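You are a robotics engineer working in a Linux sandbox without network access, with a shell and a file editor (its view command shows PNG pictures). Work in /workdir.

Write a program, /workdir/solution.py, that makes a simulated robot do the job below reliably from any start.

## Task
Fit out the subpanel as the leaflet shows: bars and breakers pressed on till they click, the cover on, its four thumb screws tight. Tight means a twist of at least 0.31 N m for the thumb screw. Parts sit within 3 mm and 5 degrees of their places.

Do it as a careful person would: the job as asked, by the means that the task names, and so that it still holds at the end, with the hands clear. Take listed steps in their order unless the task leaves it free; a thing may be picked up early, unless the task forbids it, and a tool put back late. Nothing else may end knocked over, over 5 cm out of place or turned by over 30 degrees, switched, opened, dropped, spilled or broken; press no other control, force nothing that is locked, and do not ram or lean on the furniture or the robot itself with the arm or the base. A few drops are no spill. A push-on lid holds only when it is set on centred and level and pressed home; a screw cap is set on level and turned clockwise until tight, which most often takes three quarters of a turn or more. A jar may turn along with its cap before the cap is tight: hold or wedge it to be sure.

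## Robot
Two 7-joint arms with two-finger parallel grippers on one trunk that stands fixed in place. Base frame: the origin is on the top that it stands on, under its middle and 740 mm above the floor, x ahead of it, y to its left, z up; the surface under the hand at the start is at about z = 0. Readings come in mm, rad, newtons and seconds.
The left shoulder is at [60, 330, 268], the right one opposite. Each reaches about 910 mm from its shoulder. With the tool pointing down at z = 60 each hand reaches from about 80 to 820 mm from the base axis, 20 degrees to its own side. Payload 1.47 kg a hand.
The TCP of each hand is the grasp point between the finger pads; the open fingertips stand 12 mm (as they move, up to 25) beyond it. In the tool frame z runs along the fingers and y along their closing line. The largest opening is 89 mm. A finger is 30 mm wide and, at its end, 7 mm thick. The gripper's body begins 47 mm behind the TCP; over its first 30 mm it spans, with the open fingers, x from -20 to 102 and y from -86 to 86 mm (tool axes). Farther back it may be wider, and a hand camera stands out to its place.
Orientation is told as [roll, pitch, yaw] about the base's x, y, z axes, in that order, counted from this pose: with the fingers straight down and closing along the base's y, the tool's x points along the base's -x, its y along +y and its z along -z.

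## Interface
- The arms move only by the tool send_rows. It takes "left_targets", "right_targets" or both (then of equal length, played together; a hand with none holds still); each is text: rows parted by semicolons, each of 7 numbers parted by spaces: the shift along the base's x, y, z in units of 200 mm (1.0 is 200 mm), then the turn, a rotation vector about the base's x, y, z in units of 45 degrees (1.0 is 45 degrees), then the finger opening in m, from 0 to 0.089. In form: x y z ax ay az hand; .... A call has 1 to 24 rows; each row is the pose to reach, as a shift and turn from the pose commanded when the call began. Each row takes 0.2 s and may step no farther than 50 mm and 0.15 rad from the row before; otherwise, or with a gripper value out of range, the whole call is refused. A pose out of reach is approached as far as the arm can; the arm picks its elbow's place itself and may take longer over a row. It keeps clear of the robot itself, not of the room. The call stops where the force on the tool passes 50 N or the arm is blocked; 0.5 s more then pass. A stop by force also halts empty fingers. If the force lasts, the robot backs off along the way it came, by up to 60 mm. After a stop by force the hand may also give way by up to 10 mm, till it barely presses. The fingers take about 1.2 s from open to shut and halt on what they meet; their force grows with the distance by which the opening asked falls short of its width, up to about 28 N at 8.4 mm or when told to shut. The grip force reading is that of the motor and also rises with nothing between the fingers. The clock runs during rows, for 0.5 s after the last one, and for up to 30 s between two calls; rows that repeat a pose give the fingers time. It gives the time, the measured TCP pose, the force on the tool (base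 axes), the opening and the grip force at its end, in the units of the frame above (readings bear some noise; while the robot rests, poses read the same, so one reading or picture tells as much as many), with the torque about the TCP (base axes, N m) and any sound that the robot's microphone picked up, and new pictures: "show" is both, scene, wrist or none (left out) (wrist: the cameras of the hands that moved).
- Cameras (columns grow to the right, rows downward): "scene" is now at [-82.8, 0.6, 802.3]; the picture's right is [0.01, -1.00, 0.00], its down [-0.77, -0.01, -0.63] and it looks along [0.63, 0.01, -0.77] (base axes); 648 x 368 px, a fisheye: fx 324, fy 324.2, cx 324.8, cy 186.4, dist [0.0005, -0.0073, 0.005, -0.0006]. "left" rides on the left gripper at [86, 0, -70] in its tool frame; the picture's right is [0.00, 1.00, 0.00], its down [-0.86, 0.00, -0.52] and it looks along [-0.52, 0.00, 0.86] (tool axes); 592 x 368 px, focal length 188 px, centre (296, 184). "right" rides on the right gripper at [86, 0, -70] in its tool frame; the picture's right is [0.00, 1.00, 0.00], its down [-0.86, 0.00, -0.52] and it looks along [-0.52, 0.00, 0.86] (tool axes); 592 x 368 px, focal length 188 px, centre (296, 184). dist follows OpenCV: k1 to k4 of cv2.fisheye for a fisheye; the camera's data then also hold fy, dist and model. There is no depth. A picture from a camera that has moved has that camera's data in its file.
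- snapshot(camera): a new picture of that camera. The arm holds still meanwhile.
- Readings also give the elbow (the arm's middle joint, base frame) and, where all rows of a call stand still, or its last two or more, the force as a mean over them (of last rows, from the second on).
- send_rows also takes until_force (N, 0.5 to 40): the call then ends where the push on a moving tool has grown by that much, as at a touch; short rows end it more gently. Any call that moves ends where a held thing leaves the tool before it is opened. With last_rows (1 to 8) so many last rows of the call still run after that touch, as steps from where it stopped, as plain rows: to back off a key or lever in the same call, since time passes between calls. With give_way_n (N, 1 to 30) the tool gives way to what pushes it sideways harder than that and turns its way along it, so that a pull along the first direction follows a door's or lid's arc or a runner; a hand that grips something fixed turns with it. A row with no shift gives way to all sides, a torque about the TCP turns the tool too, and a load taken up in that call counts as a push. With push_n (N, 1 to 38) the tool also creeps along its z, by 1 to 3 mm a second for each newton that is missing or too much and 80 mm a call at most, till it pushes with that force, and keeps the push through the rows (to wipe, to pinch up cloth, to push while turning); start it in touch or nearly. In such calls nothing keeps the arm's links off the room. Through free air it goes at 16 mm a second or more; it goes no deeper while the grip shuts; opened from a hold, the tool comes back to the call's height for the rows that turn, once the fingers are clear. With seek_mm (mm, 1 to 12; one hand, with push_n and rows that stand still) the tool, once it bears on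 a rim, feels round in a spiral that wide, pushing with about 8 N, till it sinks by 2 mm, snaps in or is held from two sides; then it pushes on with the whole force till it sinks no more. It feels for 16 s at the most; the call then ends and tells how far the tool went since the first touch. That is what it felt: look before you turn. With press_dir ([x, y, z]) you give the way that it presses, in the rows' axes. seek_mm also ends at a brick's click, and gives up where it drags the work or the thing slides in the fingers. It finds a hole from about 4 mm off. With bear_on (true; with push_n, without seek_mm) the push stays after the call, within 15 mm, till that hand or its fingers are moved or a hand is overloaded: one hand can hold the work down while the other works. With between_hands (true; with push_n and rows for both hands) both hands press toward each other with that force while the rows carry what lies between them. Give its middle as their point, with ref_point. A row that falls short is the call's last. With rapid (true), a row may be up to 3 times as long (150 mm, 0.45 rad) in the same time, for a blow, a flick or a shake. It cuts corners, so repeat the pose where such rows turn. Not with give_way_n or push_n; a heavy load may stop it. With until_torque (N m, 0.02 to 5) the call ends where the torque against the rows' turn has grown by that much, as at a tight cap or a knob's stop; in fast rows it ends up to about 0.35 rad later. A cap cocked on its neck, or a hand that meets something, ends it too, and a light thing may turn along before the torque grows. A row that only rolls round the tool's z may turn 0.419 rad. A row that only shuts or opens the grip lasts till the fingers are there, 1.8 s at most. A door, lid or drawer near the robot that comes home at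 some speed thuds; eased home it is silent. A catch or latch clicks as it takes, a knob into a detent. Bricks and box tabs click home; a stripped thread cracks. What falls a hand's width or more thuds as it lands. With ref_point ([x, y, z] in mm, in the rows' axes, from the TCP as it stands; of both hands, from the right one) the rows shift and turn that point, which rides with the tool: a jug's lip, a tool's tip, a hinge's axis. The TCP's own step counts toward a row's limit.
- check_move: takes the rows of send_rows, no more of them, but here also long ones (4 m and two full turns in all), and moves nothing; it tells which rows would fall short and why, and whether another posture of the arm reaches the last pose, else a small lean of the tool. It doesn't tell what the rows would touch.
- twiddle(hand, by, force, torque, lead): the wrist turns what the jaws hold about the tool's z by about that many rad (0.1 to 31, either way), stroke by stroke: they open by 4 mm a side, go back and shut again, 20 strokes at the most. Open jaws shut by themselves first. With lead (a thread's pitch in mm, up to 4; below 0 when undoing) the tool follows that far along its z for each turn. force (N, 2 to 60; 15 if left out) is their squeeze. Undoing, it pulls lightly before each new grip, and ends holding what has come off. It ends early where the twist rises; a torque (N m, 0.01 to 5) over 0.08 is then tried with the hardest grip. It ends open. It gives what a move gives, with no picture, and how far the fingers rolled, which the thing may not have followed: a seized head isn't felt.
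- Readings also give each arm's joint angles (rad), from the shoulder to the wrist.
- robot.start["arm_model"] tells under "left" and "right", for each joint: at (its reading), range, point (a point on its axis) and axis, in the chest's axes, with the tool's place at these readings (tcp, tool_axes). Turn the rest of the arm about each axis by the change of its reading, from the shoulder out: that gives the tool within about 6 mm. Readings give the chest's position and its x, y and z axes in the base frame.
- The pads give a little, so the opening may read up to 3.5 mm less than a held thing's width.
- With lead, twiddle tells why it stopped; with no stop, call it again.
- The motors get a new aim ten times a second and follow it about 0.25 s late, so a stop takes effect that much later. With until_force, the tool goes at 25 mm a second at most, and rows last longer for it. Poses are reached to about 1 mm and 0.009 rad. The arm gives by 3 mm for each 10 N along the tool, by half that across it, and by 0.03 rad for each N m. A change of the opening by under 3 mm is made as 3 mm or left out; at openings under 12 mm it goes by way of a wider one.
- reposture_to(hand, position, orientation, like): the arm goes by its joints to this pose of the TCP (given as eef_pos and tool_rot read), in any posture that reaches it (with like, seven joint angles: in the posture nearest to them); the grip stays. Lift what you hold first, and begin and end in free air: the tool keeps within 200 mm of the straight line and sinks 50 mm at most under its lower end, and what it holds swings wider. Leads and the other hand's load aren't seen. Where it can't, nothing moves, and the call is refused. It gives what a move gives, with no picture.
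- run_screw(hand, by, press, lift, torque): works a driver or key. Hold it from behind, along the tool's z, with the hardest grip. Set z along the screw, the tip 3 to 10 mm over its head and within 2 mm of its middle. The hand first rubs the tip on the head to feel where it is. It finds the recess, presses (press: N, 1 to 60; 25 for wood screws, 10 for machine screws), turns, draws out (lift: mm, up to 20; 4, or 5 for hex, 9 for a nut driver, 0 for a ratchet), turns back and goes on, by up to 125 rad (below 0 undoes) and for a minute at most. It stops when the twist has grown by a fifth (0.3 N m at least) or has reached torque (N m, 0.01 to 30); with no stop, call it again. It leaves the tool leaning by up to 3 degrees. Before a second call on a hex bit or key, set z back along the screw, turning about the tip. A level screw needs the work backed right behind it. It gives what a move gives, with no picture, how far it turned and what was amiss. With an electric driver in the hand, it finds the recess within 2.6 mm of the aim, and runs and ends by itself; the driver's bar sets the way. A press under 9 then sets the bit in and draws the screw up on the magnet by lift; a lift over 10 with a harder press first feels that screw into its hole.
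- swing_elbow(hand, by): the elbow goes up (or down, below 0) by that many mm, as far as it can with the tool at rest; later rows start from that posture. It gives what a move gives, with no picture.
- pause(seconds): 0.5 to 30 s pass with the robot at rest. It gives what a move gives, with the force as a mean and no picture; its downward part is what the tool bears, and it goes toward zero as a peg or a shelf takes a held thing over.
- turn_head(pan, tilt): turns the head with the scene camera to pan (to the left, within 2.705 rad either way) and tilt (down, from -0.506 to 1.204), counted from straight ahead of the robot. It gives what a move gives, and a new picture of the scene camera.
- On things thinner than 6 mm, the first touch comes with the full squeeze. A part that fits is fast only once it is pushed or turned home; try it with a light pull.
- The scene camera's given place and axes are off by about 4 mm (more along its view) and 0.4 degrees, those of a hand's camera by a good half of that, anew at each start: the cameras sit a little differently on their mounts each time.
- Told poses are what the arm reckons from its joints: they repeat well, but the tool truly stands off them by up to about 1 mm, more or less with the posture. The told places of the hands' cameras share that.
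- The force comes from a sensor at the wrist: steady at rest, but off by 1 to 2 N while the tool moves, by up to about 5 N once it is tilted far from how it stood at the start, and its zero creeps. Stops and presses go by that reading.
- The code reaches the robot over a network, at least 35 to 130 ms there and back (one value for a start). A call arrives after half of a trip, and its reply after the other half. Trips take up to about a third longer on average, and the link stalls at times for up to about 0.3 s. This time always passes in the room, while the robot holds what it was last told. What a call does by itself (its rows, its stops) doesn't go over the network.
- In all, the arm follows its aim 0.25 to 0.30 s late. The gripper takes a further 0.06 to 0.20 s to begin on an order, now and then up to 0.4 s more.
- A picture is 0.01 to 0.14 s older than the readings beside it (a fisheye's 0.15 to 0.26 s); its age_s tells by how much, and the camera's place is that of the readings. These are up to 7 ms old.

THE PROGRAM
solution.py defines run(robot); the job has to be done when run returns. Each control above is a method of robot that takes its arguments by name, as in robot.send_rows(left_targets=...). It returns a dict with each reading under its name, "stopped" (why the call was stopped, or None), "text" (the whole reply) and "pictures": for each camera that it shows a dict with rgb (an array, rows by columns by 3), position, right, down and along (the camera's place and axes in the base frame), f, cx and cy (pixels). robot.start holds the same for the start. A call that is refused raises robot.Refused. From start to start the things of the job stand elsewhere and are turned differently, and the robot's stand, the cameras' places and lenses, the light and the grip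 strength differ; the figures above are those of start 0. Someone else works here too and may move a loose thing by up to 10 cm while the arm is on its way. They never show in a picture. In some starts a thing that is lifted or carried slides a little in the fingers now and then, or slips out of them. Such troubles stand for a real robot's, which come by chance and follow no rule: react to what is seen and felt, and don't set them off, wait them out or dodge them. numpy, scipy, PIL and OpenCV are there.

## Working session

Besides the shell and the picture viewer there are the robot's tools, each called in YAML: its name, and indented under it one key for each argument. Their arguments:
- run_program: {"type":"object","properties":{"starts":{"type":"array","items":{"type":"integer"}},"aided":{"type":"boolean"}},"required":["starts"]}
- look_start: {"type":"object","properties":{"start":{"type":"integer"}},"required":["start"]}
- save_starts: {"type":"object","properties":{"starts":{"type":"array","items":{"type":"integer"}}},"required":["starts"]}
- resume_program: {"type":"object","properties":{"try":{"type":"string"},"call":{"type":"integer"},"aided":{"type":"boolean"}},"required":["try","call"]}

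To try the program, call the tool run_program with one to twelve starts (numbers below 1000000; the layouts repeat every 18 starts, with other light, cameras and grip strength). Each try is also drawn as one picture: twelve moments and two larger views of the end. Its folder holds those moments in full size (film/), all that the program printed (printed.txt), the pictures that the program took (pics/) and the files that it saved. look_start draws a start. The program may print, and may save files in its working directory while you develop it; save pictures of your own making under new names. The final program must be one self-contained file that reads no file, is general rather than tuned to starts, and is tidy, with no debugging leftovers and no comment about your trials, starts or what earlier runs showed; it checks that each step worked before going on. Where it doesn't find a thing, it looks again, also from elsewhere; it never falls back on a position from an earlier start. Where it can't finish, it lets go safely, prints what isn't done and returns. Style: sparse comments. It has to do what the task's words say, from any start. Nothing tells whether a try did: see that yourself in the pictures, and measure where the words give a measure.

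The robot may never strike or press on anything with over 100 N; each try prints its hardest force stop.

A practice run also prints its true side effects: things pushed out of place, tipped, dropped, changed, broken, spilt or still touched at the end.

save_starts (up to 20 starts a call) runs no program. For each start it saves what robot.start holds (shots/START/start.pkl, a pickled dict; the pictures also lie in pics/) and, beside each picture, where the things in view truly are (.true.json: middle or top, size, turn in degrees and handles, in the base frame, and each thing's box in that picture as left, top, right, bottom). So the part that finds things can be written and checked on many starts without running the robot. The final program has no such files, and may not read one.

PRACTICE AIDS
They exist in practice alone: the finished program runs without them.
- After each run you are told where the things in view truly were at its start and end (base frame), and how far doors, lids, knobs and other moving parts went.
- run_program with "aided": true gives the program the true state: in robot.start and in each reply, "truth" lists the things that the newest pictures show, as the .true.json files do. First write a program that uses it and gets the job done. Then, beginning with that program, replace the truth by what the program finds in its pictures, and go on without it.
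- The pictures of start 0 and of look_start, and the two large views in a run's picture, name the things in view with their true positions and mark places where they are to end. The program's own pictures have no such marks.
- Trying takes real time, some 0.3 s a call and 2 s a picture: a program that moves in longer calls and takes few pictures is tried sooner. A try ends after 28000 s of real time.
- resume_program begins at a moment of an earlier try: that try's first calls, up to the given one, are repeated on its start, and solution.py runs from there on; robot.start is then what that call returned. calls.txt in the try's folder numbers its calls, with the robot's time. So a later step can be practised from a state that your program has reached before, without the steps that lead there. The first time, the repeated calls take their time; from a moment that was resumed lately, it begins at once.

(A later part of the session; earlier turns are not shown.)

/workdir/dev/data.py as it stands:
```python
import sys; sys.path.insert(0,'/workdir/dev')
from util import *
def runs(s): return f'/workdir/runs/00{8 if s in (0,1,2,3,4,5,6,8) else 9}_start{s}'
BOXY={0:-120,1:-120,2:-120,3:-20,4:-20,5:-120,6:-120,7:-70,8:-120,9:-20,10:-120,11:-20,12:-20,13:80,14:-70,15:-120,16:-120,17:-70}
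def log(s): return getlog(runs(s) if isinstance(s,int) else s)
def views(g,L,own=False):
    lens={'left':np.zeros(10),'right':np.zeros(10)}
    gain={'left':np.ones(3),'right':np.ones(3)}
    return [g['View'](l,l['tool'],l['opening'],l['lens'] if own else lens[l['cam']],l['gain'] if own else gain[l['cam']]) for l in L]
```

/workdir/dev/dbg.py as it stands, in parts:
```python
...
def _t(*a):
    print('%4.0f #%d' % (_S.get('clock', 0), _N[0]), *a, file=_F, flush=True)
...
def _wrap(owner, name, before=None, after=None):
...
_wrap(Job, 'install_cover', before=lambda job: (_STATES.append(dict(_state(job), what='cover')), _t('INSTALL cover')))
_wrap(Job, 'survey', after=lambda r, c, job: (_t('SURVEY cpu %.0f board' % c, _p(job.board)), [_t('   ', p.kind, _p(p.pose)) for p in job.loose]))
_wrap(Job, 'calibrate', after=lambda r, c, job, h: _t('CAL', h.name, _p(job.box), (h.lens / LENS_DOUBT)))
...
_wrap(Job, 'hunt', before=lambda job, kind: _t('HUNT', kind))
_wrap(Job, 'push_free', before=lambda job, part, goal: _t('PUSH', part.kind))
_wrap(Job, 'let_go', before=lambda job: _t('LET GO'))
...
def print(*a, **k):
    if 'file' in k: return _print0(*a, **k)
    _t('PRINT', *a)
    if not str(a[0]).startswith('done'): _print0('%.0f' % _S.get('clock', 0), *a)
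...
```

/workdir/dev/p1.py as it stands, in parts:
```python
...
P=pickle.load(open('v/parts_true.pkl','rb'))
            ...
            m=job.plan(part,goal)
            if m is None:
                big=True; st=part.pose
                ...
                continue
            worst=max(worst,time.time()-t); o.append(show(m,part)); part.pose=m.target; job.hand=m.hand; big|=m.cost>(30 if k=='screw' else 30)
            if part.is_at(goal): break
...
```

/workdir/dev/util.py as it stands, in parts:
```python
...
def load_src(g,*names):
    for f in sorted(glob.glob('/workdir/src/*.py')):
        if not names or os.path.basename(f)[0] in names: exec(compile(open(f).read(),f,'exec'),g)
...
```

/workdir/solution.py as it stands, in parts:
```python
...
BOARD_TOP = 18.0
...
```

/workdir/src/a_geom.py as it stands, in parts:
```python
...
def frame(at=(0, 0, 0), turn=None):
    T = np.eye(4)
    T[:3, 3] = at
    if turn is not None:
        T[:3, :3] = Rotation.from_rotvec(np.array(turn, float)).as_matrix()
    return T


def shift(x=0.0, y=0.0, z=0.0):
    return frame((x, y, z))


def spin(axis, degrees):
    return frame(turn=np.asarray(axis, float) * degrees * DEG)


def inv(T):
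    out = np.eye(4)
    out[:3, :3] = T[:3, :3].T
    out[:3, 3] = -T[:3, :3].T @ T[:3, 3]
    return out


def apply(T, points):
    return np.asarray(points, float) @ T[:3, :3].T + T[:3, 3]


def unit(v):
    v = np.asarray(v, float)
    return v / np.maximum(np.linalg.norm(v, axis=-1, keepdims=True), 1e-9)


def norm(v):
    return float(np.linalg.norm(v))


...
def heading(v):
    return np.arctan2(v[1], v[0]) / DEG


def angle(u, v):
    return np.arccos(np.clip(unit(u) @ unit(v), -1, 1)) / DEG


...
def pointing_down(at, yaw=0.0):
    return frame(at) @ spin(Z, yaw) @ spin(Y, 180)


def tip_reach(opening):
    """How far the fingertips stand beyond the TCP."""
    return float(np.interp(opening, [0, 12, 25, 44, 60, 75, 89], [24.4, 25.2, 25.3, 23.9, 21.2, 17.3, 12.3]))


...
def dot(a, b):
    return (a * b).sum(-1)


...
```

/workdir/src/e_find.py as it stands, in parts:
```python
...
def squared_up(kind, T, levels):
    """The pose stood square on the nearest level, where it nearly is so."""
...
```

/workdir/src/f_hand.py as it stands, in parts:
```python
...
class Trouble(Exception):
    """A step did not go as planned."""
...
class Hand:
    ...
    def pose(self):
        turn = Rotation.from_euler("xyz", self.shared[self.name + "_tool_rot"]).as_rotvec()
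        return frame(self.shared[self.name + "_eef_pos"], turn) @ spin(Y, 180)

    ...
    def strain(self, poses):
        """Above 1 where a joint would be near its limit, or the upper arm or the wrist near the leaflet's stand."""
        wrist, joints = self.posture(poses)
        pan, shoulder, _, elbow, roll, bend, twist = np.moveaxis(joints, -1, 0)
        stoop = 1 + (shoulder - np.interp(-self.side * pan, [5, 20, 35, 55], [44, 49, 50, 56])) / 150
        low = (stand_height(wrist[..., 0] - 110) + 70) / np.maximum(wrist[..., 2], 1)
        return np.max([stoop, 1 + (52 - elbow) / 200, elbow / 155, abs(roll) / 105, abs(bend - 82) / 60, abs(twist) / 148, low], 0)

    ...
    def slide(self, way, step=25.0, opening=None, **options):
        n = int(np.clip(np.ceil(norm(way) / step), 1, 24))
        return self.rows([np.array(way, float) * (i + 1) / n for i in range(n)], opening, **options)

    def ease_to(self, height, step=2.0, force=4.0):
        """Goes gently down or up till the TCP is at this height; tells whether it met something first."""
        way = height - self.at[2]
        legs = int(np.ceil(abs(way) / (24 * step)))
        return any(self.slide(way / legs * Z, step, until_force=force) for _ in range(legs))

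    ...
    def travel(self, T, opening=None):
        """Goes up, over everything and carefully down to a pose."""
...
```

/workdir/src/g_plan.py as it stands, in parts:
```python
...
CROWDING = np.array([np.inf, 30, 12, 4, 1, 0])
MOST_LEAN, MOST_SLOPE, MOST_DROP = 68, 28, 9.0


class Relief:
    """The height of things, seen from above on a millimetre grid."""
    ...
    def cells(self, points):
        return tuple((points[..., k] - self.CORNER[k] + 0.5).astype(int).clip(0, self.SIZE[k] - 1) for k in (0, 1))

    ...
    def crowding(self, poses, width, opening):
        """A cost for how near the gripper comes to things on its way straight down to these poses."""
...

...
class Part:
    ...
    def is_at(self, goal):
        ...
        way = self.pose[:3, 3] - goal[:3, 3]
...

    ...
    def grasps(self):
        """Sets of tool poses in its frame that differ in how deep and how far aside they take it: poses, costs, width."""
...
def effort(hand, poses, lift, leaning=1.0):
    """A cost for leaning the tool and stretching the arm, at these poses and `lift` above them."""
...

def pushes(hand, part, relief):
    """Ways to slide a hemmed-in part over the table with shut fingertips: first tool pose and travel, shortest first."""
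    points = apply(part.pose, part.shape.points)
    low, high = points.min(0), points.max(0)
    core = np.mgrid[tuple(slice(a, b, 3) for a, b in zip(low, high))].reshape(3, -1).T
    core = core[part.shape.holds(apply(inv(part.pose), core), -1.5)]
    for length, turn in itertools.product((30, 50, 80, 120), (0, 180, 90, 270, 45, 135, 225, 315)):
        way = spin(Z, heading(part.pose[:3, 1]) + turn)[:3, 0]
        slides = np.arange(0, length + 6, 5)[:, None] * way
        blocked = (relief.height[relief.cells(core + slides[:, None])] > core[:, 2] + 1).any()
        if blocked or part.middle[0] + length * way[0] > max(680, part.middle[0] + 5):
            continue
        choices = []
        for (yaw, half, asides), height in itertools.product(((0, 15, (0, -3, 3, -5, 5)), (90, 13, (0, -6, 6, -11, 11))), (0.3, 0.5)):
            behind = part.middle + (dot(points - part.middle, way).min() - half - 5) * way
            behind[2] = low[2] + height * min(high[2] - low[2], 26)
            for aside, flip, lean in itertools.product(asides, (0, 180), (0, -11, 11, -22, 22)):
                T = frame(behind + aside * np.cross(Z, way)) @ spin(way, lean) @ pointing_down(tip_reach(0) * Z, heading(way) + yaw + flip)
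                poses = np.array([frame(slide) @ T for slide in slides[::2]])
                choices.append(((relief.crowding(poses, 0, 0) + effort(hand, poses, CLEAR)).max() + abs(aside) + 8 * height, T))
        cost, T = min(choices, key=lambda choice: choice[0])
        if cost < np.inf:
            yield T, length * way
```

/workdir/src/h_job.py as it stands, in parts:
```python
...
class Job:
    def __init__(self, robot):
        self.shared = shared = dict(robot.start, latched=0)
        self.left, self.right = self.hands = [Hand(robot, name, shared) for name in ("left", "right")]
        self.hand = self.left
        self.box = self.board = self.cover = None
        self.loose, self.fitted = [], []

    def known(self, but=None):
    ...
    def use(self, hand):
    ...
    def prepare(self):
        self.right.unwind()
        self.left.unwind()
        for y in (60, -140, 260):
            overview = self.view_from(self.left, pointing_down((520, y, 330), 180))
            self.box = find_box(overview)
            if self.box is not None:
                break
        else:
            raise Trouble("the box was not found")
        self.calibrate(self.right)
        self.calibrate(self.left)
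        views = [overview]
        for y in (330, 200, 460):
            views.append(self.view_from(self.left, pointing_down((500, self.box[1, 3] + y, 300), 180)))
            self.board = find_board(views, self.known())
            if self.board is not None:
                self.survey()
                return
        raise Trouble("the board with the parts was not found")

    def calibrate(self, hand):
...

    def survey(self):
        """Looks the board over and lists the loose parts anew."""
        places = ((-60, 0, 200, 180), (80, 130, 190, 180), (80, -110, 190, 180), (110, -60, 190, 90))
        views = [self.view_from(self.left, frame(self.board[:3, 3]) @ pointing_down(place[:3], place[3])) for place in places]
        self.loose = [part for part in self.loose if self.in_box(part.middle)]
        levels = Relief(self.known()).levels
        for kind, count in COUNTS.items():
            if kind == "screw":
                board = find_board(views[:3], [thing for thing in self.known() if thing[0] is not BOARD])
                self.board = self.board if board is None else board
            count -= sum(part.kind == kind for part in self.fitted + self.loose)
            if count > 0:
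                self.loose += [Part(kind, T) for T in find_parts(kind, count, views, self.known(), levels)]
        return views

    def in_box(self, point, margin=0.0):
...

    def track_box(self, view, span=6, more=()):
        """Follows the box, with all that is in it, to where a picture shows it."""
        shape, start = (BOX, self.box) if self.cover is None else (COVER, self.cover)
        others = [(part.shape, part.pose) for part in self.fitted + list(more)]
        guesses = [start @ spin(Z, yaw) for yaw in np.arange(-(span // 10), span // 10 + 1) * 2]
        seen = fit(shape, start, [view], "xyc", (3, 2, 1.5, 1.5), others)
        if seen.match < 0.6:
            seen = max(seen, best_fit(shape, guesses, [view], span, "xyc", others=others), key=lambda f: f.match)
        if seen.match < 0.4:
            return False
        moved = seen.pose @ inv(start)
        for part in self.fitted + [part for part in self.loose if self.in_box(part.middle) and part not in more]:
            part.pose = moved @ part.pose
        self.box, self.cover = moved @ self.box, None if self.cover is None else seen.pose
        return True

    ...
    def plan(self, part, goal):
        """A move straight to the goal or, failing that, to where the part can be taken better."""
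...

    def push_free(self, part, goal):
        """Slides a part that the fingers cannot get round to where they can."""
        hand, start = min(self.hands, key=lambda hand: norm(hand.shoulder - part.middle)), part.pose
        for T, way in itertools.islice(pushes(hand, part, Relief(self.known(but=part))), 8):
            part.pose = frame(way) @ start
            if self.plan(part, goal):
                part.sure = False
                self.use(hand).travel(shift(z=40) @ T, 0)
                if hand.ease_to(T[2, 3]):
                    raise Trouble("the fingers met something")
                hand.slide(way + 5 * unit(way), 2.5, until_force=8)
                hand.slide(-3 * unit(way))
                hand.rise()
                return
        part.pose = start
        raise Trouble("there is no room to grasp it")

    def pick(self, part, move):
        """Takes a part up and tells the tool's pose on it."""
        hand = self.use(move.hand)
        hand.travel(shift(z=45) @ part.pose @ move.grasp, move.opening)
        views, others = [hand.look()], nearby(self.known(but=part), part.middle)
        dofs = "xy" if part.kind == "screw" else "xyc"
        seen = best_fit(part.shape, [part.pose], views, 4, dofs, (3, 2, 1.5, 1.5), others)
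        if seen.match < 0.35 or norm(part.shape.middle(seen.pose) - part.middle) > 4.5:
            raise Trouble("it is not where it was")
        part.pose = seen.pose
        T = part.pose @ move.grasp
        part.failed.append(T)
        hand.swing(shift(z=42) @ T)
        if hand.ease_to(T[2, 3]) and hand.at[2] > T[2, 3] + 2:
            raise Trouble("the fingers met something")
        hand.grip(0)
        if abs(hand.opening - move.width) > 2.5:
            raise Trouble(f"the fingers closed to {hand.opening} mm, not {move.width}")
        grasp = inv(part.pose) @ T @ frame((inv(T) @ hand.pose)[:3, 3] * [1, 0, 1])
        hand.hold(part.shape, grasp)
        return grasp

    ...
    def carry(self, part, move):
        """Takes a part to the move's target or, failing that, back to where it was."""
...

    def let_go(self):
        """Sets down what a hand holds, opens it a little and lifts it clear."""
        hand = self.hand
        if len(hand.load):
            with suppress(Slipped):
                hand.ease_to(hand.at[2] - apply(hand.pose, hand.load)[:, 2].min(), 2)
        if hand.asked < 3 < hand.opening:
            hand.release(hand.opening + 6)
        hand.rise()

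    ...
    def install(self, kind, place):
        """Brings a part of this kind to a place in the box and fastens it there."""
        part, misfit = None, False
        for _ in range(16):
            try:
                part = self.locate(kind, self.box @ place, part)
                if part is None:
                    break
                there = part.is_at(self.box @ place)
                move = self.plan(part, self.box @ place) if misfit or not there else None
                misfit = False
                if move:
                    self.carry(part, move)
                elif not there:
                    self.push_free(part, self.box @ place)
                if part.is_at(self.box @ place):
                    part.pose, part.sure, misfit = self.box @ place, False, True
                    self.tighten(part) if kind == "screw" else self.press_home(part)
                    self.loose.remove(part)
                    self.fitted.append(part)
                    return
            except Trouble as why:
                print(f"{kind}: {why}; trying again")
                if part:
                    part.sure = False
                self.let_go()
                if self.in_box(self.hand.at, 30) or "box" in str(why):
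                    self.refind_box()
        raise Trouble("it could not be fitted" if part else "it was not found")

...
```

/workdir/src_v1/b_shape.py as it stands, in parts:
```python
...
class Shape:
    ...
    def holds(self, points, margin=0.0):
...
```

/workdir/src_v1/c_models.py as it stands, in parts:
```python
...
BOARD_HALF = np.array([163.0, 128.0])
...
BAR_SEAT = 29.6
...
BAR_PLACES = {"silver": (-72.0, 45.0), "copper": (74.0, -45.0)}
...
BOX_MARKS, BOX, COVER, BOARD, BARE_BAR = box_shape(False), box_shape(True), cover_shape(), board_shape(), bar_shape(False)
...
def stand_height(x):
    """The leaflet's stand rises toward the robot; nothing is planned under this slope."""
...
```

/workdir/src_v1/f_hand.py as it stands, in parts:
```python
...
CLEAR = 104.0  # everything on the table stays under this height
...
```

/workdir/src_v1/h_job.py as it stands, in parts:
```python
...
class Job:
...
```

```bash
cd /workdir && python3 - <<'EOF'
s=open('src/g_plan.py').read()
i=s.index('def pushes(')
s=s[:i]+'''def pushes(hand, shape, pose, lengths, spread, fixed, relief):
    """Ways to slide a thing over the table, clear of `fixed`, with shut fingertips: cost, first tool pose and travel."""
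    points, middle = apply(pose, shape.points), shape.middle(pose)
    low, high = points.min(0), points.max(0)
    core = np.mgrid[tuple(slice(a, b, 3) for a, b in zip(low, high))].reshape(3, -1).T
    core = core[shape.holds(apply(inv(pose), core), -1.5)]
    for length, turn in itertools.product(lengths, (0, 180, 90, 270, 45, 135, 225, 315)[:8 if spread == 1 else 4]):
        way = spin(Z, heading(pose[:3, 1]) + turn)[:3, 0]
        slides = np.arange(0, length + 6, 5)[:, None] * way
        swept = core + slides[:, None]
        blocked = (fixed.height[fixed.cells(swept)] > np.maximum(core[:, 2], stand_height(swept[..., 0] - 1)) + 1).any()
        if blocked or middle[0] + length * way[0] > max(680, middle[0] + 5):
            continue
        choices = []
        for (yaw, half, asides), height in itertools.product(((0, 15, (0, -3, 3, -5, 5)), (90, 13, (0, -6, 6, -11, 11))), (0.3, 0.5)):
            behind = middle + (dot(points - middle, way).min() - half - 5) * way
            behind[2] = low[2] + height * min(high[2] - low[2], 26)
            for aside, flip, lean in itertools.product(asides, (0, 180), (0, -11, 11, -22, 22)):
                T = frame(behind + spread * aside * np.cross(Z, way)) @ spin(way, lean) @ pointing_down(tip_reach(0) * Z, heading(way) + yaw + flip)
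                poses = np.array([frame(slide) @ T for slide in slides[::2]])
                choices.append(((relief.crowding(poses, 0, 0) + effort(hand, poses, CLEAR)).max() + abs(aside) + 8 * height, T))
        cost, T = min(choices, key=lambda choice: choice[0])
        if cost < np.inf:
            yield cost + length / 3, T, length * way
'''
s=s.replace("MOST_LEAN, MOST_SLOPE, MOST_DROP = 68, 28, 9.0\n","MOST_LEAN, MOST_SLOPE, MOST_DROP = 68, 28, 9.0\nAWKWARD = 240\n")
open('src/g_plan.py','w').write(s)

s=open('src/h_job.py').read()
i=s.index('    def push_free('); j=s.index('    def pick(self')
s=s[:i]+'''    def push_free(self, part, goal, limit):
        """Slides a hemmed-in part, or the board beside it, if that makes a move cheaper than `limit`; tells whether it did."""
        def displace(parts, way):
            for other in parts:
                other.pose = frame(way) @ other.pose
            self.board = self.board if part in parts else frame(way) @ self.board

        hand, others = min(self.hands, key=lambda hand: norm(hand.shoulder - part.middle)), self.known(but=part)
        riders = [other for other in self.loose if other is not part and (abs(apply(inv(self.board), other.middle)[:2]) < BOARD_HALF).all()]
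        aboard = [self.board] + [other.pose for other in riders]
        fixed = Relief([thing for thing in self.known() if all(thing[1] is not T for T in aboard)])
        around, beside = Relief(others), Relief([thing for thing in self.known() if thing[0] is not BOARD])
        options = [(*push, [part]) for push in itertools.islice(pushes(hand, part.shape, part.pose, (30, 50, 80, 120), 1, around, around), 8)]
        options += [(cost + 30, T, way, riders) for cost, T, way in pushes(hand, BOARD, self.board, (20,), 8, fixed, beside)
                    if norm(self.board[:3, 3] + way - self.board_home) < 42]
        best = None
        for cost, T, way, parts in options:
            displace(parts, way)
            move = self.plan(part, goal)
            displace(parts, -way)
            if move and move.cost + cost / 2 < limit:
                limit, best = move.cost + cost / 2, (T, way, parts)
        if best is None:
            return False
        T, way, parts = best
        self.use(hand).travel(shift(z=40) @ T, 0)
        if hand.ease_to(T[2, 3]):
            raise Trouble("the fingers met something")
        displace(parts, way)
        part.sure = False
        hand.slide(way + 5 * unit(way), 2.5, until_force=8 if part in parts else 28)
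        hand.slide(-3 * unit(way))
        if part not in parts:
            self.survey(keep=part)
        return True

'''+s[j:]
s=s.replace("""    def survey(self):
""","""    def survey(self, keep=None):
""").replace("self.loose = [part for part in self.loose if self.in_box(part.middle)]","self.loose = [part for part in self.loose if part is keep or self.in_box(part.middle)]")
s=s.replace("""                self.survey()
                return
""","""                self.survey()
                self.board_home = self.board[:3, 3]
                return
""").replace("self.box = self.board = self.cover = None","self.box = self.board = self.board_home = self.cover = None")
old=s[s.index("                there = part.is_at(self.box @ place)\n"):s.index("                if part.is_at(self.box @ place):\n                    part.pose, part.sure, misfit")]
new="""                if misfit or not part.is_at(self.box @ place):
                    misfit = False
                    self.bring_nearer(part, self.box @ place)
"""
s=s.replace(old,new)
s=s.replace("""    def let_go(self):
""","""    def bring_nearer(self, part, goal):
        move = self.plan(part, goal)
        cost = move.cost if move else np.inf
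        if cost > AWKWARD and not part.is_at(goal) and self.push_free(part, goal, cost):
            return
        if move:
            self.carry(part, move)
        elif not part.is_at(goal):
            raise Trouble("there is no room to grasp it")

    def let_go(self):
""")
open('src/h_job.py','w').write(s)

s=open('dev/p1.py').read()
i=s.index("            if m is None:"); j=s.index("            worst=max")
s=s[:i]+'''            if m is None or m.cost>AWKWARD:
                big=True; b0=job.board.copy(); p0=part.middle; job.board_home=P[s][1][:3,3]
                class H:
                    def __getattr__(self,n): return lambda *a,**k: (o.append('from %s lean %d'%(a[0][:3,3].round(),angle(a[0][:3,2],-Z))) if n=='travel' else None)
                job.use=lambda h: H(); job.survey=lambda keep: None
                for h in job.hands: h.ease_to=h.slide=lambda *a,**k: None
                if job.push_free(part,goal,m.cost if m else np.inf):
                    o.append('push board %s part %s'%((job.board-b0)[:2,3].round(),(part.middle-p0)[:2].round())); continue
                if m is None: o.append('no room'); break
'''+s[j:]
open('dev/p1.py','w').write(s)
s=open('dev/dbg.py').read()
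s=s.replace("_wrap(Job, 'push_free', before=lambda job, part, goal: _t('PUSH', part.kind))","_wrap(Job, 'push_free', before=lambda job, part, goal, limit: _t('PUSH', part.kind))")
s=s.replace("after=lambda r, c, job: (_t('SURVEY","after=lambda r, c, job, keep=None: (_t('SURVEY")
open('dev/dbg.py','w').write(s)
EOF
(python3 dev/p1.py "(4,5)" > v/p1a.txt 2>&1 &) ; python3 dev/p1.py "(10,16)" > v/p1b.txt 2>&1; sleep 15; cat v/p1a.txt v/p1b.txt | cut -c1-300
```

```text
start 10
   copper t0 | from [694. 208.  73.] lean 10 | push board [-20.   0.] part [ 0. -0.] | l c196 7/88>7/89 w12+12@(570,-165,29)
   screw t180 | l c147 29/-44>60/-90 w5+12@(473,230,30) | l c68 52/-90>37/74 w25+12@(414,28,50)
   24s worst 2.4
start 16
   silver t89 | no room
   screw t89 | l c174 0/165>0/-90 w25+12@(470,224,30) | l c68 52/-90>37/74 w25+12@(415,28,51)
   14s worst 1.3
```

```bash
cd /workdir && sleep 20; cat v/p1a.txt | cut -c1-300; cat > dev/p7.py <<'EOF'
import sys,time; sys.path.insert(0,'/workdir/dev')
from data import *
load_src(globals())
P=pickle.load(open('v/parts_true.pkl','rb'))
class Rb: start={}
for s,kind in ((16,'silver'),):
    job=Job(Rb); job.box,job.board,parts=P[s]; job.loose=[Part(k,squared_up(k,T,[0,17.7]) if squared_up(k,T,[0,17.7]) is not None else T) for k,T in parts if not (s==10 and k=='silver')]
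    part=[p for p in job.loose if p.kind==kind][0]
    goal=job.box@shift(*BAR_PLACES[kind],BAR_SEAT)
    print([ (p.kind,p.middle.round()) for p in job.loose if p.kind in BAR_PLACES])
    beside=Relief([t for t in job.known() if t[0] is not BOARD])
    for c,T,way in pushes(job.left,BOARD,job.board,(20,),8,Relief([(BOX,job.box),(part.shape,part.pose)]),beside): print(c,T[:3,3],way)
    job.board=shift(-20)@job.board
    for p in job.loose:
        if p is not part: p.pose=shift(-20)@p.pose
    m=job.plan(part,goal); print(m and m.cost)
    sets=list(part.grasps()); central=np.array([p[1] for p,_,_ in sets]); print(np.sort(job.left.strain(part.pose@central))[:10])
EOF
python3 dev/p7.py
```

```text
start 4
   screw t89 | from [566. 168.  75.] lean 21 | push board [0. 0.] part [50. -0.] | l c180 7/89>7/-75 w25+12@(475,330,30) | l c69 37/105>52/-120 w25+12@(413,127,50)
   35s worst 1.3
start 5
   copper t0 | l c37 7/122>7/90 w12+12@(572,-164,29)
   screw t89 | from [566.  69.  75.] lean 21 | push board [0. 0.] part [50. -1.] | l c191 0/89>0/180 w28+12@(472,231,30) | l c59 61/98>30/-119 w25+12@(580,28,50)
   screw t180 | l c148 29/90>60/-90 w5+12@(472,231,30) | l c68 52/-90>37/75 w25+12@(414,28,50)
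   29s worst 2.3
[('silver', array([704., 185.,   6.])), ('copper', array([652.,  60.,  23.]))]
26.660746454764276 [625.15 340.24  29.71] [ -0.99 -19.98   0.  ]
207.55044234584017 [715.17 277.72  33.25] [-19.98   0.99   0.  ]
338.9782008552593
[1.01 1.01 1.01 1.01 1.01 1.01 1.01 1.01 1.02 1.02]
```

```bash
cd /workdir && python3 - <<'EOF'
s=open('src/h_job.py').read()
old="""        riders = [other for other in self.loose if other is not part and (abs(apply(inv(self.board), other.middle)[:2]) < BOARD_HALF).all()]
"""
new="""        riders = [other for other in self.loose if other is not part and self.on_board(other.middle)]
"""
assert old in s
s=s.replace(old,new)
s=s.replace("""    def track_box(self""","""    def on_board(self, point):
        return point[2] > BOARD_TOP - 1 and bool((abs(apply(inv(self.board), point)[:2]) < BOARD_HALF + 25).all())

    def track_box(self""")
open('src/h_job.py','w').write(s)
EOF
cat dev/build.sh dev/tr.sh; dev/build.sh dev/dbg.py; python3 -c "
import ast;ast.parse(open('solution.py').read())"; python3 -m pyflakes solution.py 2>/dev/null | head
```

```text
#!/bin/bash
# build.sh [extra dev files]
cd /workdir; cat src/*.py "$@" > solution.py; python3 -m py_compile solution.py
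#!/bin/bash
# tr.sh run t0 t1 [all]
f=/workdir/runs/$1/trace.txt
if [ "$4" = all ]; then awk -v a=$2 -v b=$3 '$1>=a && $1<=b' $f
elif [ "$4" = top ]; then awk -v a=$2 -v b=$3 '$1>=a && $1<=b' $f | grep -v '^ *[0-9]* #[0-9]*     \.' | grep -v ' look '
else awk -v a=$2 -v b=$3 '$1>=a && $1<=b' $f | grep -v 'follow<\|settle_at<'; fi | sed 's/hardest press of base, trunk or arm so far: [0-9]* N//; s/stopped in row \([0-9]*\) ([a-z]* hand): /@\1 /; s/; the commanded.*//; s/<carry//; s/slide<lower/lower/; s/  */ /g; s/-0\.\([] ]\)/0\1/g; s/\.\([] ]\)/\1/g' | cut -c1-190
```

run_program:
  starts: [3,9,14,16,4,2]
  aided: true

```text
start 3: the program ran to its end; ended at 723 s after 381 calls; force stops 0; side effects: none; picture: runs/019_start3/film.png
truly, at the start (base frame, mm): dead front cover middle [483.0, -446.0, 38.0], turned 32.0 degrees; double breaker middle [406.0, 381.0, 51.0], turned 92.0 degrees; plug-on breaker middle [528.0, 189.0, 51.0], turned 92.0 degrees; plug-on breaker middle [521.0, 405.0, 51.0], turned 92.0 degrees; plug-on breaker middle [413.0, 185.0, 51.0], turned 92.0 degrees; plug-on breaker middle [526.0, 243.0, 51.0], turned 92.0 degrees; plug-on breaker middle [411.0, 248.0, 51.0], turned 92.0 degrees; plug-on breaker middle [522.0, 351.0, 51.0], turned 92.0 degrees; plug-on breaker middle [524.0, 297.0, 51.0], turned 92.0 degrees; plug-on breaker middle [409.0, 311.0, 51.0], turned 92.0 degrees; neutral bar middle [676.0, 424.0, 24.0], turned -105.0 degrees; ground bar middle [673.0, 198.0, 24.0], turned 127.0 degrees; thumb screw middle [612.0, 210.0, 21.0], turned 92.0 degrees; thumb screw middle [610.0, 270.0, 21.0], turned 92.0 degrees; thumb screw middle [608.0, 330.0, 21.0], turned 92.0 degrees; thumb screw middle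 [595.0, 447.0, 14.0], turned 113.0 degrees
truly, at the end (base frame, mm): dead front cover middle [483.0, -446.0, 38.0], turned 32.0 degrees; double breaker middle [498.0, -122.0, 47.0], turned 90.0 degrees; plug-on breaker middle [498.0, -84.0, 47.0], turned 90.0 degrees; plug-on breaker middle [498.0, -58.0, 47.0], turned 90.0 degrees; plug-on breaker middle [498.0, -33.0, 47.0], turned 90.0 degrees; plug-on breaker middle [498.0, -7.0, 47.0], turned 90.0 degrees; plug-on breaker middle [498.0, 18.0, 47.0], turned 90.0 degrees; plug-on breaker middle [483.0, 117.0, 49.0], turned 92.0 degrees; plug-on breaker middle [498.0, 69.0, 47.0], turned 90.0 degrees; plug-on breaker middle [498.0, 43.0, 47.0], turned 90.0 degrees; neutral bar middle [426.0, 25.0, 36.0], turned 90.0 degrees; ground bar middle [572.0, -65.0, 36.0], turned 90.0 degrees; thumb screw middle [612.0, 210.0, 21.0], turned 92.0 degrees; thumb screw middle [610.0, 270.0, 21.0], turned 92.0 degrees; thumb screw middle [608.0, 330.0, 21.0], turned 92.0 degrees; thumb screw middle [595.0, 447.0, 14.0], turned 113.0 degrees
380 red: it slipped out of the fingers; trying again
573 blue: it slipped out of the fingers; trying again
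721 blue breaker in slot 10: it was not found
721 not done: blue breaker in slot 10, cover, thumb screw 1, thumb screw 2, thumb screw 3, thumb screw 4, all breakers latched
end 722.8 calls 381 pics 68 cpu 115

start 9: the program ran to its end; ended at 745 s after 411 calls; force stops 0; side effects: none; picture: runs/019_start9/film.png
truly, at the start (base frame, mm): dead front cover middle [523.0, -439.0, 38.0], turned 17.0 degrees; double breaker middle [403.0, 393.0, 51.0], turned 90.0 degrees; plug-on breaker middle [518.0, 197.0, 51.0], turned 90.0 degrees; plug-on breaker middle [518.0, 413.0, 51.0], turned 90.0 degrees; plug-on breaker middle [403.0, 197.0, 51.0], turned 90.0 degrees; plug-on breaker middle [518.0, 251.0, 51.0], turned 90.0 degrees; plug-on breaker middle [403.0, 260.0, 51.0], turned 90.0 degrees; plug-on breaker middle [518.0, 359.0, 51.0], turned 90.0 degrees; plug-on breaker middle [518.0, 305.0, 51.0], turned 90.0 degrees; plug-on breaker middle [403.0, 323.0, 51.0], turned 90.0 degrees; neutral bar middle [655.0, 369.0, 24.0], turned 90.0 degrees; ground bar middle [655.0, 241.0, 24.0], turned 90.0 degrees; thumb screw middle [603.0, 215.0, 21.0], turned 90.0 degrees; thumb screw middle [603.0, 275.0, 21.0], turned 90.0 degrees; thumb screw middle [674.0, 495.0, 14.0], turned -76.0 degrees; thumb screw middle [603.0, 395.0, 21.0], turned 90.0 degrees
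truly, at the end (base frame, mm): dead front cover middle [523.0, -439.0, 38.0], turned 17.0 degrees; double breaker middle [498.0, -122.0, 47.0], turned 90.0 degrees; plug-on breaker middle [498.0, -84.0, 47.0], turned 90.0 degrees; plug-on breaker middle [498.0, -58.0, 47.0], turned 90.0 degrees; plug-on breaker middle [498.0, -33.0, 47.0], turned 90.0 degrees; plug-on breaker middle [498.0, -7.0, 47.0], turned 90.0 degrees; plug-on breaker middle [498.0, 18.0, 47.0], turned 90.0 degrees; plug-on breaker middle [498.0, 43.0, 47.0], turned 90.0 degrees; plug-on breaker middle [498.0, 69.0, 47.0], turned 90.0 degrees; plug-on breaker middle [559.0, 103.0, 36.0], turned -146.0 degrees; neutral bar middle [426.0, 25.0, 36.0], turned -90.0 degrees; ground bar middle [572.0, -65.0, 36.0], turned 90.0 degrees; thumb screw middle [603.0, 215.0, 21.0], turned 90.0 degrees; thumb screw middle [603.0, 275.0, 21.0], turned 90.0 degrees; thumb screw middle [674.0, 495.0, 14.0], turned -76.0 degrees; thumb screw middle [603.0, 395.0, 21.0], turned 90.0 degrees
527 blue: it slipped out of the fingers; trying again
743 blue breaker in slot 10: it was not found
743 not done: blue breaker in slot 10, cover, thumb screw 1, thumb screw 2, thumb screw 3, thumb screw 4, all breakers latched
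end 744.5 calls 411 pics 73 cpu 69

start 14: the program ran to its end; ended at 831 s after 382 calls; force stops 0; side effects: none; picture: runs/019_start14/film.png
truly, at the start (base frame, mm): dead front cover middle [429.0, -469.0, 38.0], turned 17.0 degrees; double breaker middle [403.0, 343.0, 51.0], turned 90.0 degrees; plug-on breaker middle [518.0, 147.0, 51.0], turned 90.0 degrees; plug-on breaker middle [518.0, 363.0, 51.0], turned 90.0 degrees; plug-on breaker middle [403.0, 147.0, 51.0], turned 90.0 degrees; plug-on breaker middle [518.0, 201.0, 51.0], turned 90.0 degrees; plug-on breaker middle [403.0, 210.0, 51.0], turned 90.0 degrees; plug-on breaker middle [518.0, 309.0, 51.0], turned 90.0 degrees; plug-on breaker middle [518.0, 255.0, 51.0], turned 90.0 degrees; plug-on breaker middle [403.0, 273.0, 51.0], turned 90.0 degrees; neutral bar middle [709.0, 373.0, 6.0], turned -95.0 degrees; ground bar middle [642.0, 265.0, 24.0], turned -82.0 degrees; thumb screw middle [603.0, 165.0, 21.0], turned 90.0 degrees; thumb screw middle [603.0, 225.0, 21.0], turned 90.0 degrees; thumb screw middle [603.0, 285.0, 21.0], turned 90.0 degrees; thumb screw middle [599.0, 396.0, 14.0], turned -161.0 degrees
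truly, at the end (base frame, mm): dead front cover middle [429.0, -469.0, 38.0], turned 17.0 degrees; double breaker middle [403.0, 343.0, 51.0], turned 90.0 degrees; plug-on breaker middle [518.0, 147.0, 51.0], turned 90.0 degrees; plug-on breaker middle [518.0, 363.0, 51.0], turned 90.0 degrees; plug-on breaker middle [403.0, 147.0, 51.0], turned 90.0 degrees; plug-on breaker middle [518.0, 201.0, 51.0], turned 90.0 degrees; plug-on breaker middle [403.0, 210.0, 51.0], turned 90.0 degrees; plug-on breaker middle [518.0, 309.0, 51.0], turned 90.0 degrees; plug-on breaker middle [518.0, 255.0, 51.0], turned 90.0 degrees; plug-on breaker middle [403.0, 273.0, 51.0], turned 90.0 degrees; neutral bar middle [612.0, 494.0, 46.0], turned -90.0 degrees; ground bar middle [642.0, 265.0, 24.0], turned -82.0 degrees; thumb screw middle [603.0, 165.0, 21.0], turned 90.0 degrees; thumb screw middle [603.0, 225.0, 21.0], turned 90.0 degrees; thumb screw middle [603.0, 285.0, 21.0], turned 90.0 degrees; thumb screw middle [599.0, 396.0, 14.0], turned -161.0 degrees
263 silver: there is no room to grasp it; trying again
277 silver: there is no room to grasp it; trying again
405 silver: it is not where it was; trying again
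428 silver: it is not where it was; trying again
442 silver: there is no room to grasp it; trying again
469 silver: it is not where it was; trying again
491 silver: it is not where it was; trying again
505 silver: there is no room to grasp it; trying again
658 silver: it is not where it was; trying again
674 silver: there is no room to grasp it; trying again
693 silver: there is no room to grasp it; trying again
712 silver: there is no room to grasp it; trying again
806 silver: there is no room to grasp it; trying again
820 silver: there is no room to grasp it; trying again
829 silver bar: it could not be fitted
829 not done: silver bar, copper bar, white breaker in slot 7, white breaker in slot 4, green breaker in slot 1, red breaker in slot 3, red breaker in slot 5, red breaker in slot 9, blue breaker in slot 6, blue breaker in slot 8, blue breaker in slot 10, cover, thumb screw 1, thumb screw 2, thumb screw 3, thumb screw 4, all breakers latched
end 831.4 calls 382 pics 161 cpu 283

start 16: the program ran to its end; ended at 1984 s after 1005 calls; force stops 0; side effects: none; picture: runs/019_start16/film.png
truly, at the start (base frame, mm): dead front cover middle [501.0, -557.0, 37.0], turned -108.0 degrees; double breaker middle [424.0, 292.0, 51.0], turned 87.0 degrees; plug-on breaker middle [529.0, 91.0, 51.0], turned 87.0 degrees; plug-on breaker middle [540.0, 306.0, 51.0], turned 87.0 degrees; plug-on breaker middle [414.0, 96.0, 51.0], turned 87.0 degrees; plug-on breaker middle [532.0, 144.0, 51.0], turned 87.0 degrees; plug-on breaker middle [418.0, 159.0, 51.0], turned 87.0 degrees; plug-on breaker middle [537.0, 252.0, 51.0], turned 87.0 degrees; plug-on breaker middle [535.0, 198.0, 51.0], turned 87.0 degrees; plug-on breaker middle [421.0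, 222.0, 51.0], turned 87.0 degrees; neutral bar middle [704.0, 185.0, 6.0], turned 93.0 degrees; ground bar middle [652.0, 60.0, 23.0], turned -95.0 degrees; thumb screw middle [615.0, 104.0, 21.0], turned 87.0 degrees; thumb screw middle [618.0, 164.0, 21.0], turned 87.0 degrees; thumb screw middle [621.0, 224.0, 21.0], turned 87.0 degrees; thumb screw middle [624.0, 372.0, 12.0], turned -15.0 degrees
truly, at the end (base frame, mm): dead front cover middle [501.0, -557.0, 37.0], turned -108.0 degrees; double breaker middle [417.0, 274.0, 51.0], turned 88.0 degrees; plug-on breaker middle [526.0, 76.0, 51.0], turned 89.0 degrees; plug-on breaker middle [531.0, 291.0, 51.0], turned 89.0 degrees; plug-on breaker middle [412.0, 77.0, 51.0], turned 89.0 degrees; plug-on breaker middle [527.0, 130.0, 51.0], turned 89.0 degrees; plug-on breaker middle [413.0, 140.0, 51.0], turned 89.0 degrees; plug-on breaker middle [530.0, 237.0, 51.0], turned 89.0 degrees; plug-on breaker middle [528.0, 184.0, 51.0], turned 89.0 degrees; plug-on breaker middle [415.0, 204.0, 51.0], turned 89.0 degrees; neutral bar middle [640.0, 422.0, 46.0], turned -120.0 degrees; ground bar middle [649.0, 44.0, 21.0], turned -91.0 degrees; thumb screw middle [611.0, 92.0, 21.0], turned 89.0 degrees; thumb screw middle [611.0, 152.0, 21.0], turned 89.0 degrees; thumb screw middle [612.0, 212.0, 21.0], turned 89.0 degrees; thumb screw middle [624.0, 372.0, 12.0], turned -15.0 degrees
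518 silver: reposture_to was refused: it found no way there; nothing moved; trying again
606 silver: there is no room to grasp it; trying again
695 silver: there is no room to grasp it; trying again
928 silver: reposture_to was refused: it found no way there; nothing moved; trying again
1099 silver: there is no room to grasp it; trying again
1192 silver: there is no room to grasp it; trying again
1392 silver: reposture_to was refused: it found no way there; nothing moved; trying again
1571 silver: there is no room to grasp it; trying again
1776 silver: reposture_to was refused: it found no way there; nothing moved; trying again
1982 silver bar: it was not found
1982 not done: silver bar, copper bar, white breaker in slot 7, white breaker in slot 4, green breaker in slot 1, red breaker in slot 3, red breaker in slot 5, red breaker in slot 9, blue breaker in slot 6, blue breaker in slot 8, blue breaker in slot 10, cover, thumb screw 1, thumb screw 2, thumb screw 3, thumb screw 4, all breakers latched
end 1984.3 calls 1001 pics 452 cpu 578

start 4: the program ran to its end; ended at 1668 s after 685 calls; force stops 0; side effects: none; picture: runs/019_start4/film.png
truly, at the start (base frame, mm): dead front cover middle [465.0, -386.0, 38.0], turned -175.0 degrees; double breaker middle [403.0, 393.0, 51.0], turned 90.0 degrees; plug-on breaker middle [518.0, 197.0, 51.0], turned 90.0 degrees; plug-on breaker middle [518.0, 413.0, 51.0], turned 90.0 degrees; plug-on breaker middle [403.0, 197.0, 51.0], turned 90.0 degrees; plug-on breaker middle [518.0, 251.0, 51.0], turned 90.0 degrees; plug-on breaker middle [403.0, 260.0, 51.0], turned 90.0 degrees; plug-on breaker middle [518.0, 359.0, 51.0], turned 90.0 degrees; plug-on breaker middle [518.0, 305.0, 51.0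], turned 90.0 degrees; plug-on breaker middle [403.0, 323.0, 51.0], turned 90.0 degrees; neutral bar middle [654.0, 430.0, 24.0], turned -102.0 degrees; ground bar middle [655.0, 241.0, 24.0], turned 90.0 degrees; thumb screw middle [598.0, 159.0, 12.0], turned 180.0 degrees; thumb screw middle [603.0, 275.0, 21.0], turned 90.0 degrees; thumb screw middle [689.0, 313.0, 14.0], turned -11.0 degrees; thumb screw middle [603.0, 395.0, 21.0], turned 90.0 degrees
truly, at the end (base frame, mm): dead front cover middle [496.0, -20.0, 74.0], turned -90.0 degrees; double breaker middle [496.0, -122.0, 47.0], turned 90.0 degrees; plug-on breaker middle [496.0, -83.0, 47.0], turned 90.0 degrees; plug-on breaker middle [496.0, -58.0, 47.0], turned 90.0 degrees; plug-on breaker middle [496.0, -33.0, 47.0], turned 90.0 degrees; plug-on breaker middle [497.0, -7.0, 47.0], turned 90.0 degrees; plug-on breaker middle [497.0, 18.0, 47.0], turned 90.0 degrees; plug-on breaker middle [497.0, 94.0, 47.0], turned 90.0 degrees; plug-on breaker middle [497.0, 69.0, 47.0], turned 90.0 degrees; plug-on breaker middle [497.0, 44.0, 47.0], turned 90.0 degrees; thumb screw middle [414.0, 128.0, 62.0], turned -31.0 degrees; thumb screw middle [413.0, -168.0, 62.0], turned 171.0 degrees; thumb screw middle [580.0, 128.0, 62.0], turned -78.0 degrees; cover rest middle [485.0, -338.0, 10.0], turned 97.0 degrees; breaker board middle [510.0, 320.0, 9.0], turned 92.0 degrees
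141 copper: the fingers met something; trying again
1374 screw: it is not where it was; trying again
1396 screw: it is not where it was; trying again
1420 screw: it is not where it was; trying again
1443 screw: it is not where it was; trying again
end 1667.5 calls 685 pics 114 cpu 75

start 2: the program ran to its end; ended at 1281 s after 666 calls; force stops 0; side effects: none; picture: runs/019_start2/film.png
truly, at the start (base frame, mm): dead front cover middle [465.0, -549.0, 38.0], turned -137.0 degrees; double breaker middle [403.0, 281.0, 51.0], turned 97.0 degrees; plug-on breaker middle [540.0, 100.0, 51.0], turned 97.0 degrees; plug-on breaker middle [515.0, 315.0, 51.0], turned 97.0 degrees; plug-on breaker middle [426.0, 87.0, 51.0], turned 97.0 degrees; plug-on breaker middle [534.0, 154.0, 51.0], turned 97.0 degrees; plug-on breaker middle [419.0, 149.0, 51.0], turned 97.0 degrees; plug-on breaker middle [521.0, 261.0, 51.0], turned 97.0 degrees; plug-on breaker middle [528.0, 208.0, 51.0], turned 97.0 degrees; plug-on breaker middle [411.0, 212.0, 51.0], turned 97.0 degrees; neutral bar middle [700.0, 361.0, 6.0], turned 122.0 degrees; ground bar middle [695.0, 91.0, 20.0], turned -33.0 degrees; thumb screw middle [623.0, 128.0, 21.0], turned 97.0 degrees; thumb screw middle [632.0, 29.0, 14.0], turned 176.0 degrees; thumb screw middle [608.0, 247.0, 21.0], turned 97.0 degrees; thumb screw middle [601.0, 307.0, 21.0], turned 97.0 degrees
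truly, at the end (base frame, mm): dead front cover middle [465.0, -549.0, 38.0], turned -137.0 degrees; double breaker middle [403.0, 281.0, 51.0], turned 97.0 degrees; plug-on breaker middle [540.0, 100.0, 51.0], turned 97.0 degrees; plug-on breaker middle [515.0, 315.0, 51.0], turned 97.0 degrees; plug-on breaker middle [426.0, 87.0, 51.0], turned 97.0 degrees; plug-on breaker middle [534.0, 154.0, 51.0], turned 97.0 degrees; plug-on breaker middle [419.0, 149.0, 51.0], turned 97.0 degrees; plug-on breaker middle [521.0, 261.0, 51.0], turned 97.0 degrees; plug-on breaker middle [528.0, 208.0, 51.0], turned 97.0 degrees; plug-on breaker middle [411.0, 212.0, 51.0], turned 97.0 degrees; neutral bar middle [542.0, 448.0, 46.0], turned -30.0 degrees; ground bar middle [695.0, 91.0, 20.0], turned -33.0 degrees; thumb screw middle [623.0, 128.0, 21.0], turned 97.0 degrees; thumb screw middle [608.0, 247.0, 21.0], turned 97.0 degrees; thumb screw middle [601.0, 307.0, 21.0], turned 97.0 degrees; cover rest middle [456.0, -470.0, 10.0], turned 102.0 degrees
336 silver: there is no room to grasp it; trying again
518 silver: there is no room to grasp it; trying again
531 silver: there is no room to grasp it; trying again
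546 silver: there is no room to grasp it; trying again
638 silver: there is no room to grasp it; trying again
660 silver: there is no room to grasp it; trying again
779 silver: there is no room to grasp it; trying again
800 silver: there is no room to grasp it; trying again
923 silver: there is no room to grasp it; trying again
1102 silver: there is no room to grasp it; trying again
1114 silver: there is no room to grasp it; trying again
1129 silver: there is no room to grasp it; trying again
1248 silver: there is no room to grasp it; trying again
1270 silver: there is no room to grasp it; trying again
1279 silver bar: it could not be fitted
1279 not done: silver bar, copper bar, white breaker in slot 7, white breaker in slot 4, green breaker in slot 1, red breaker in slot 3, red breaker in slot 5, red breaker in slot 9, blue breaker in slot 6, blue breaker in slot 8, blue breaker in slot 10, cover, thumb screw 1, thumb screw 2, thumb screw 3, thumb screw 4, all breakers latched
end 1281.3 calls 666 pics 304 cpu 375
```

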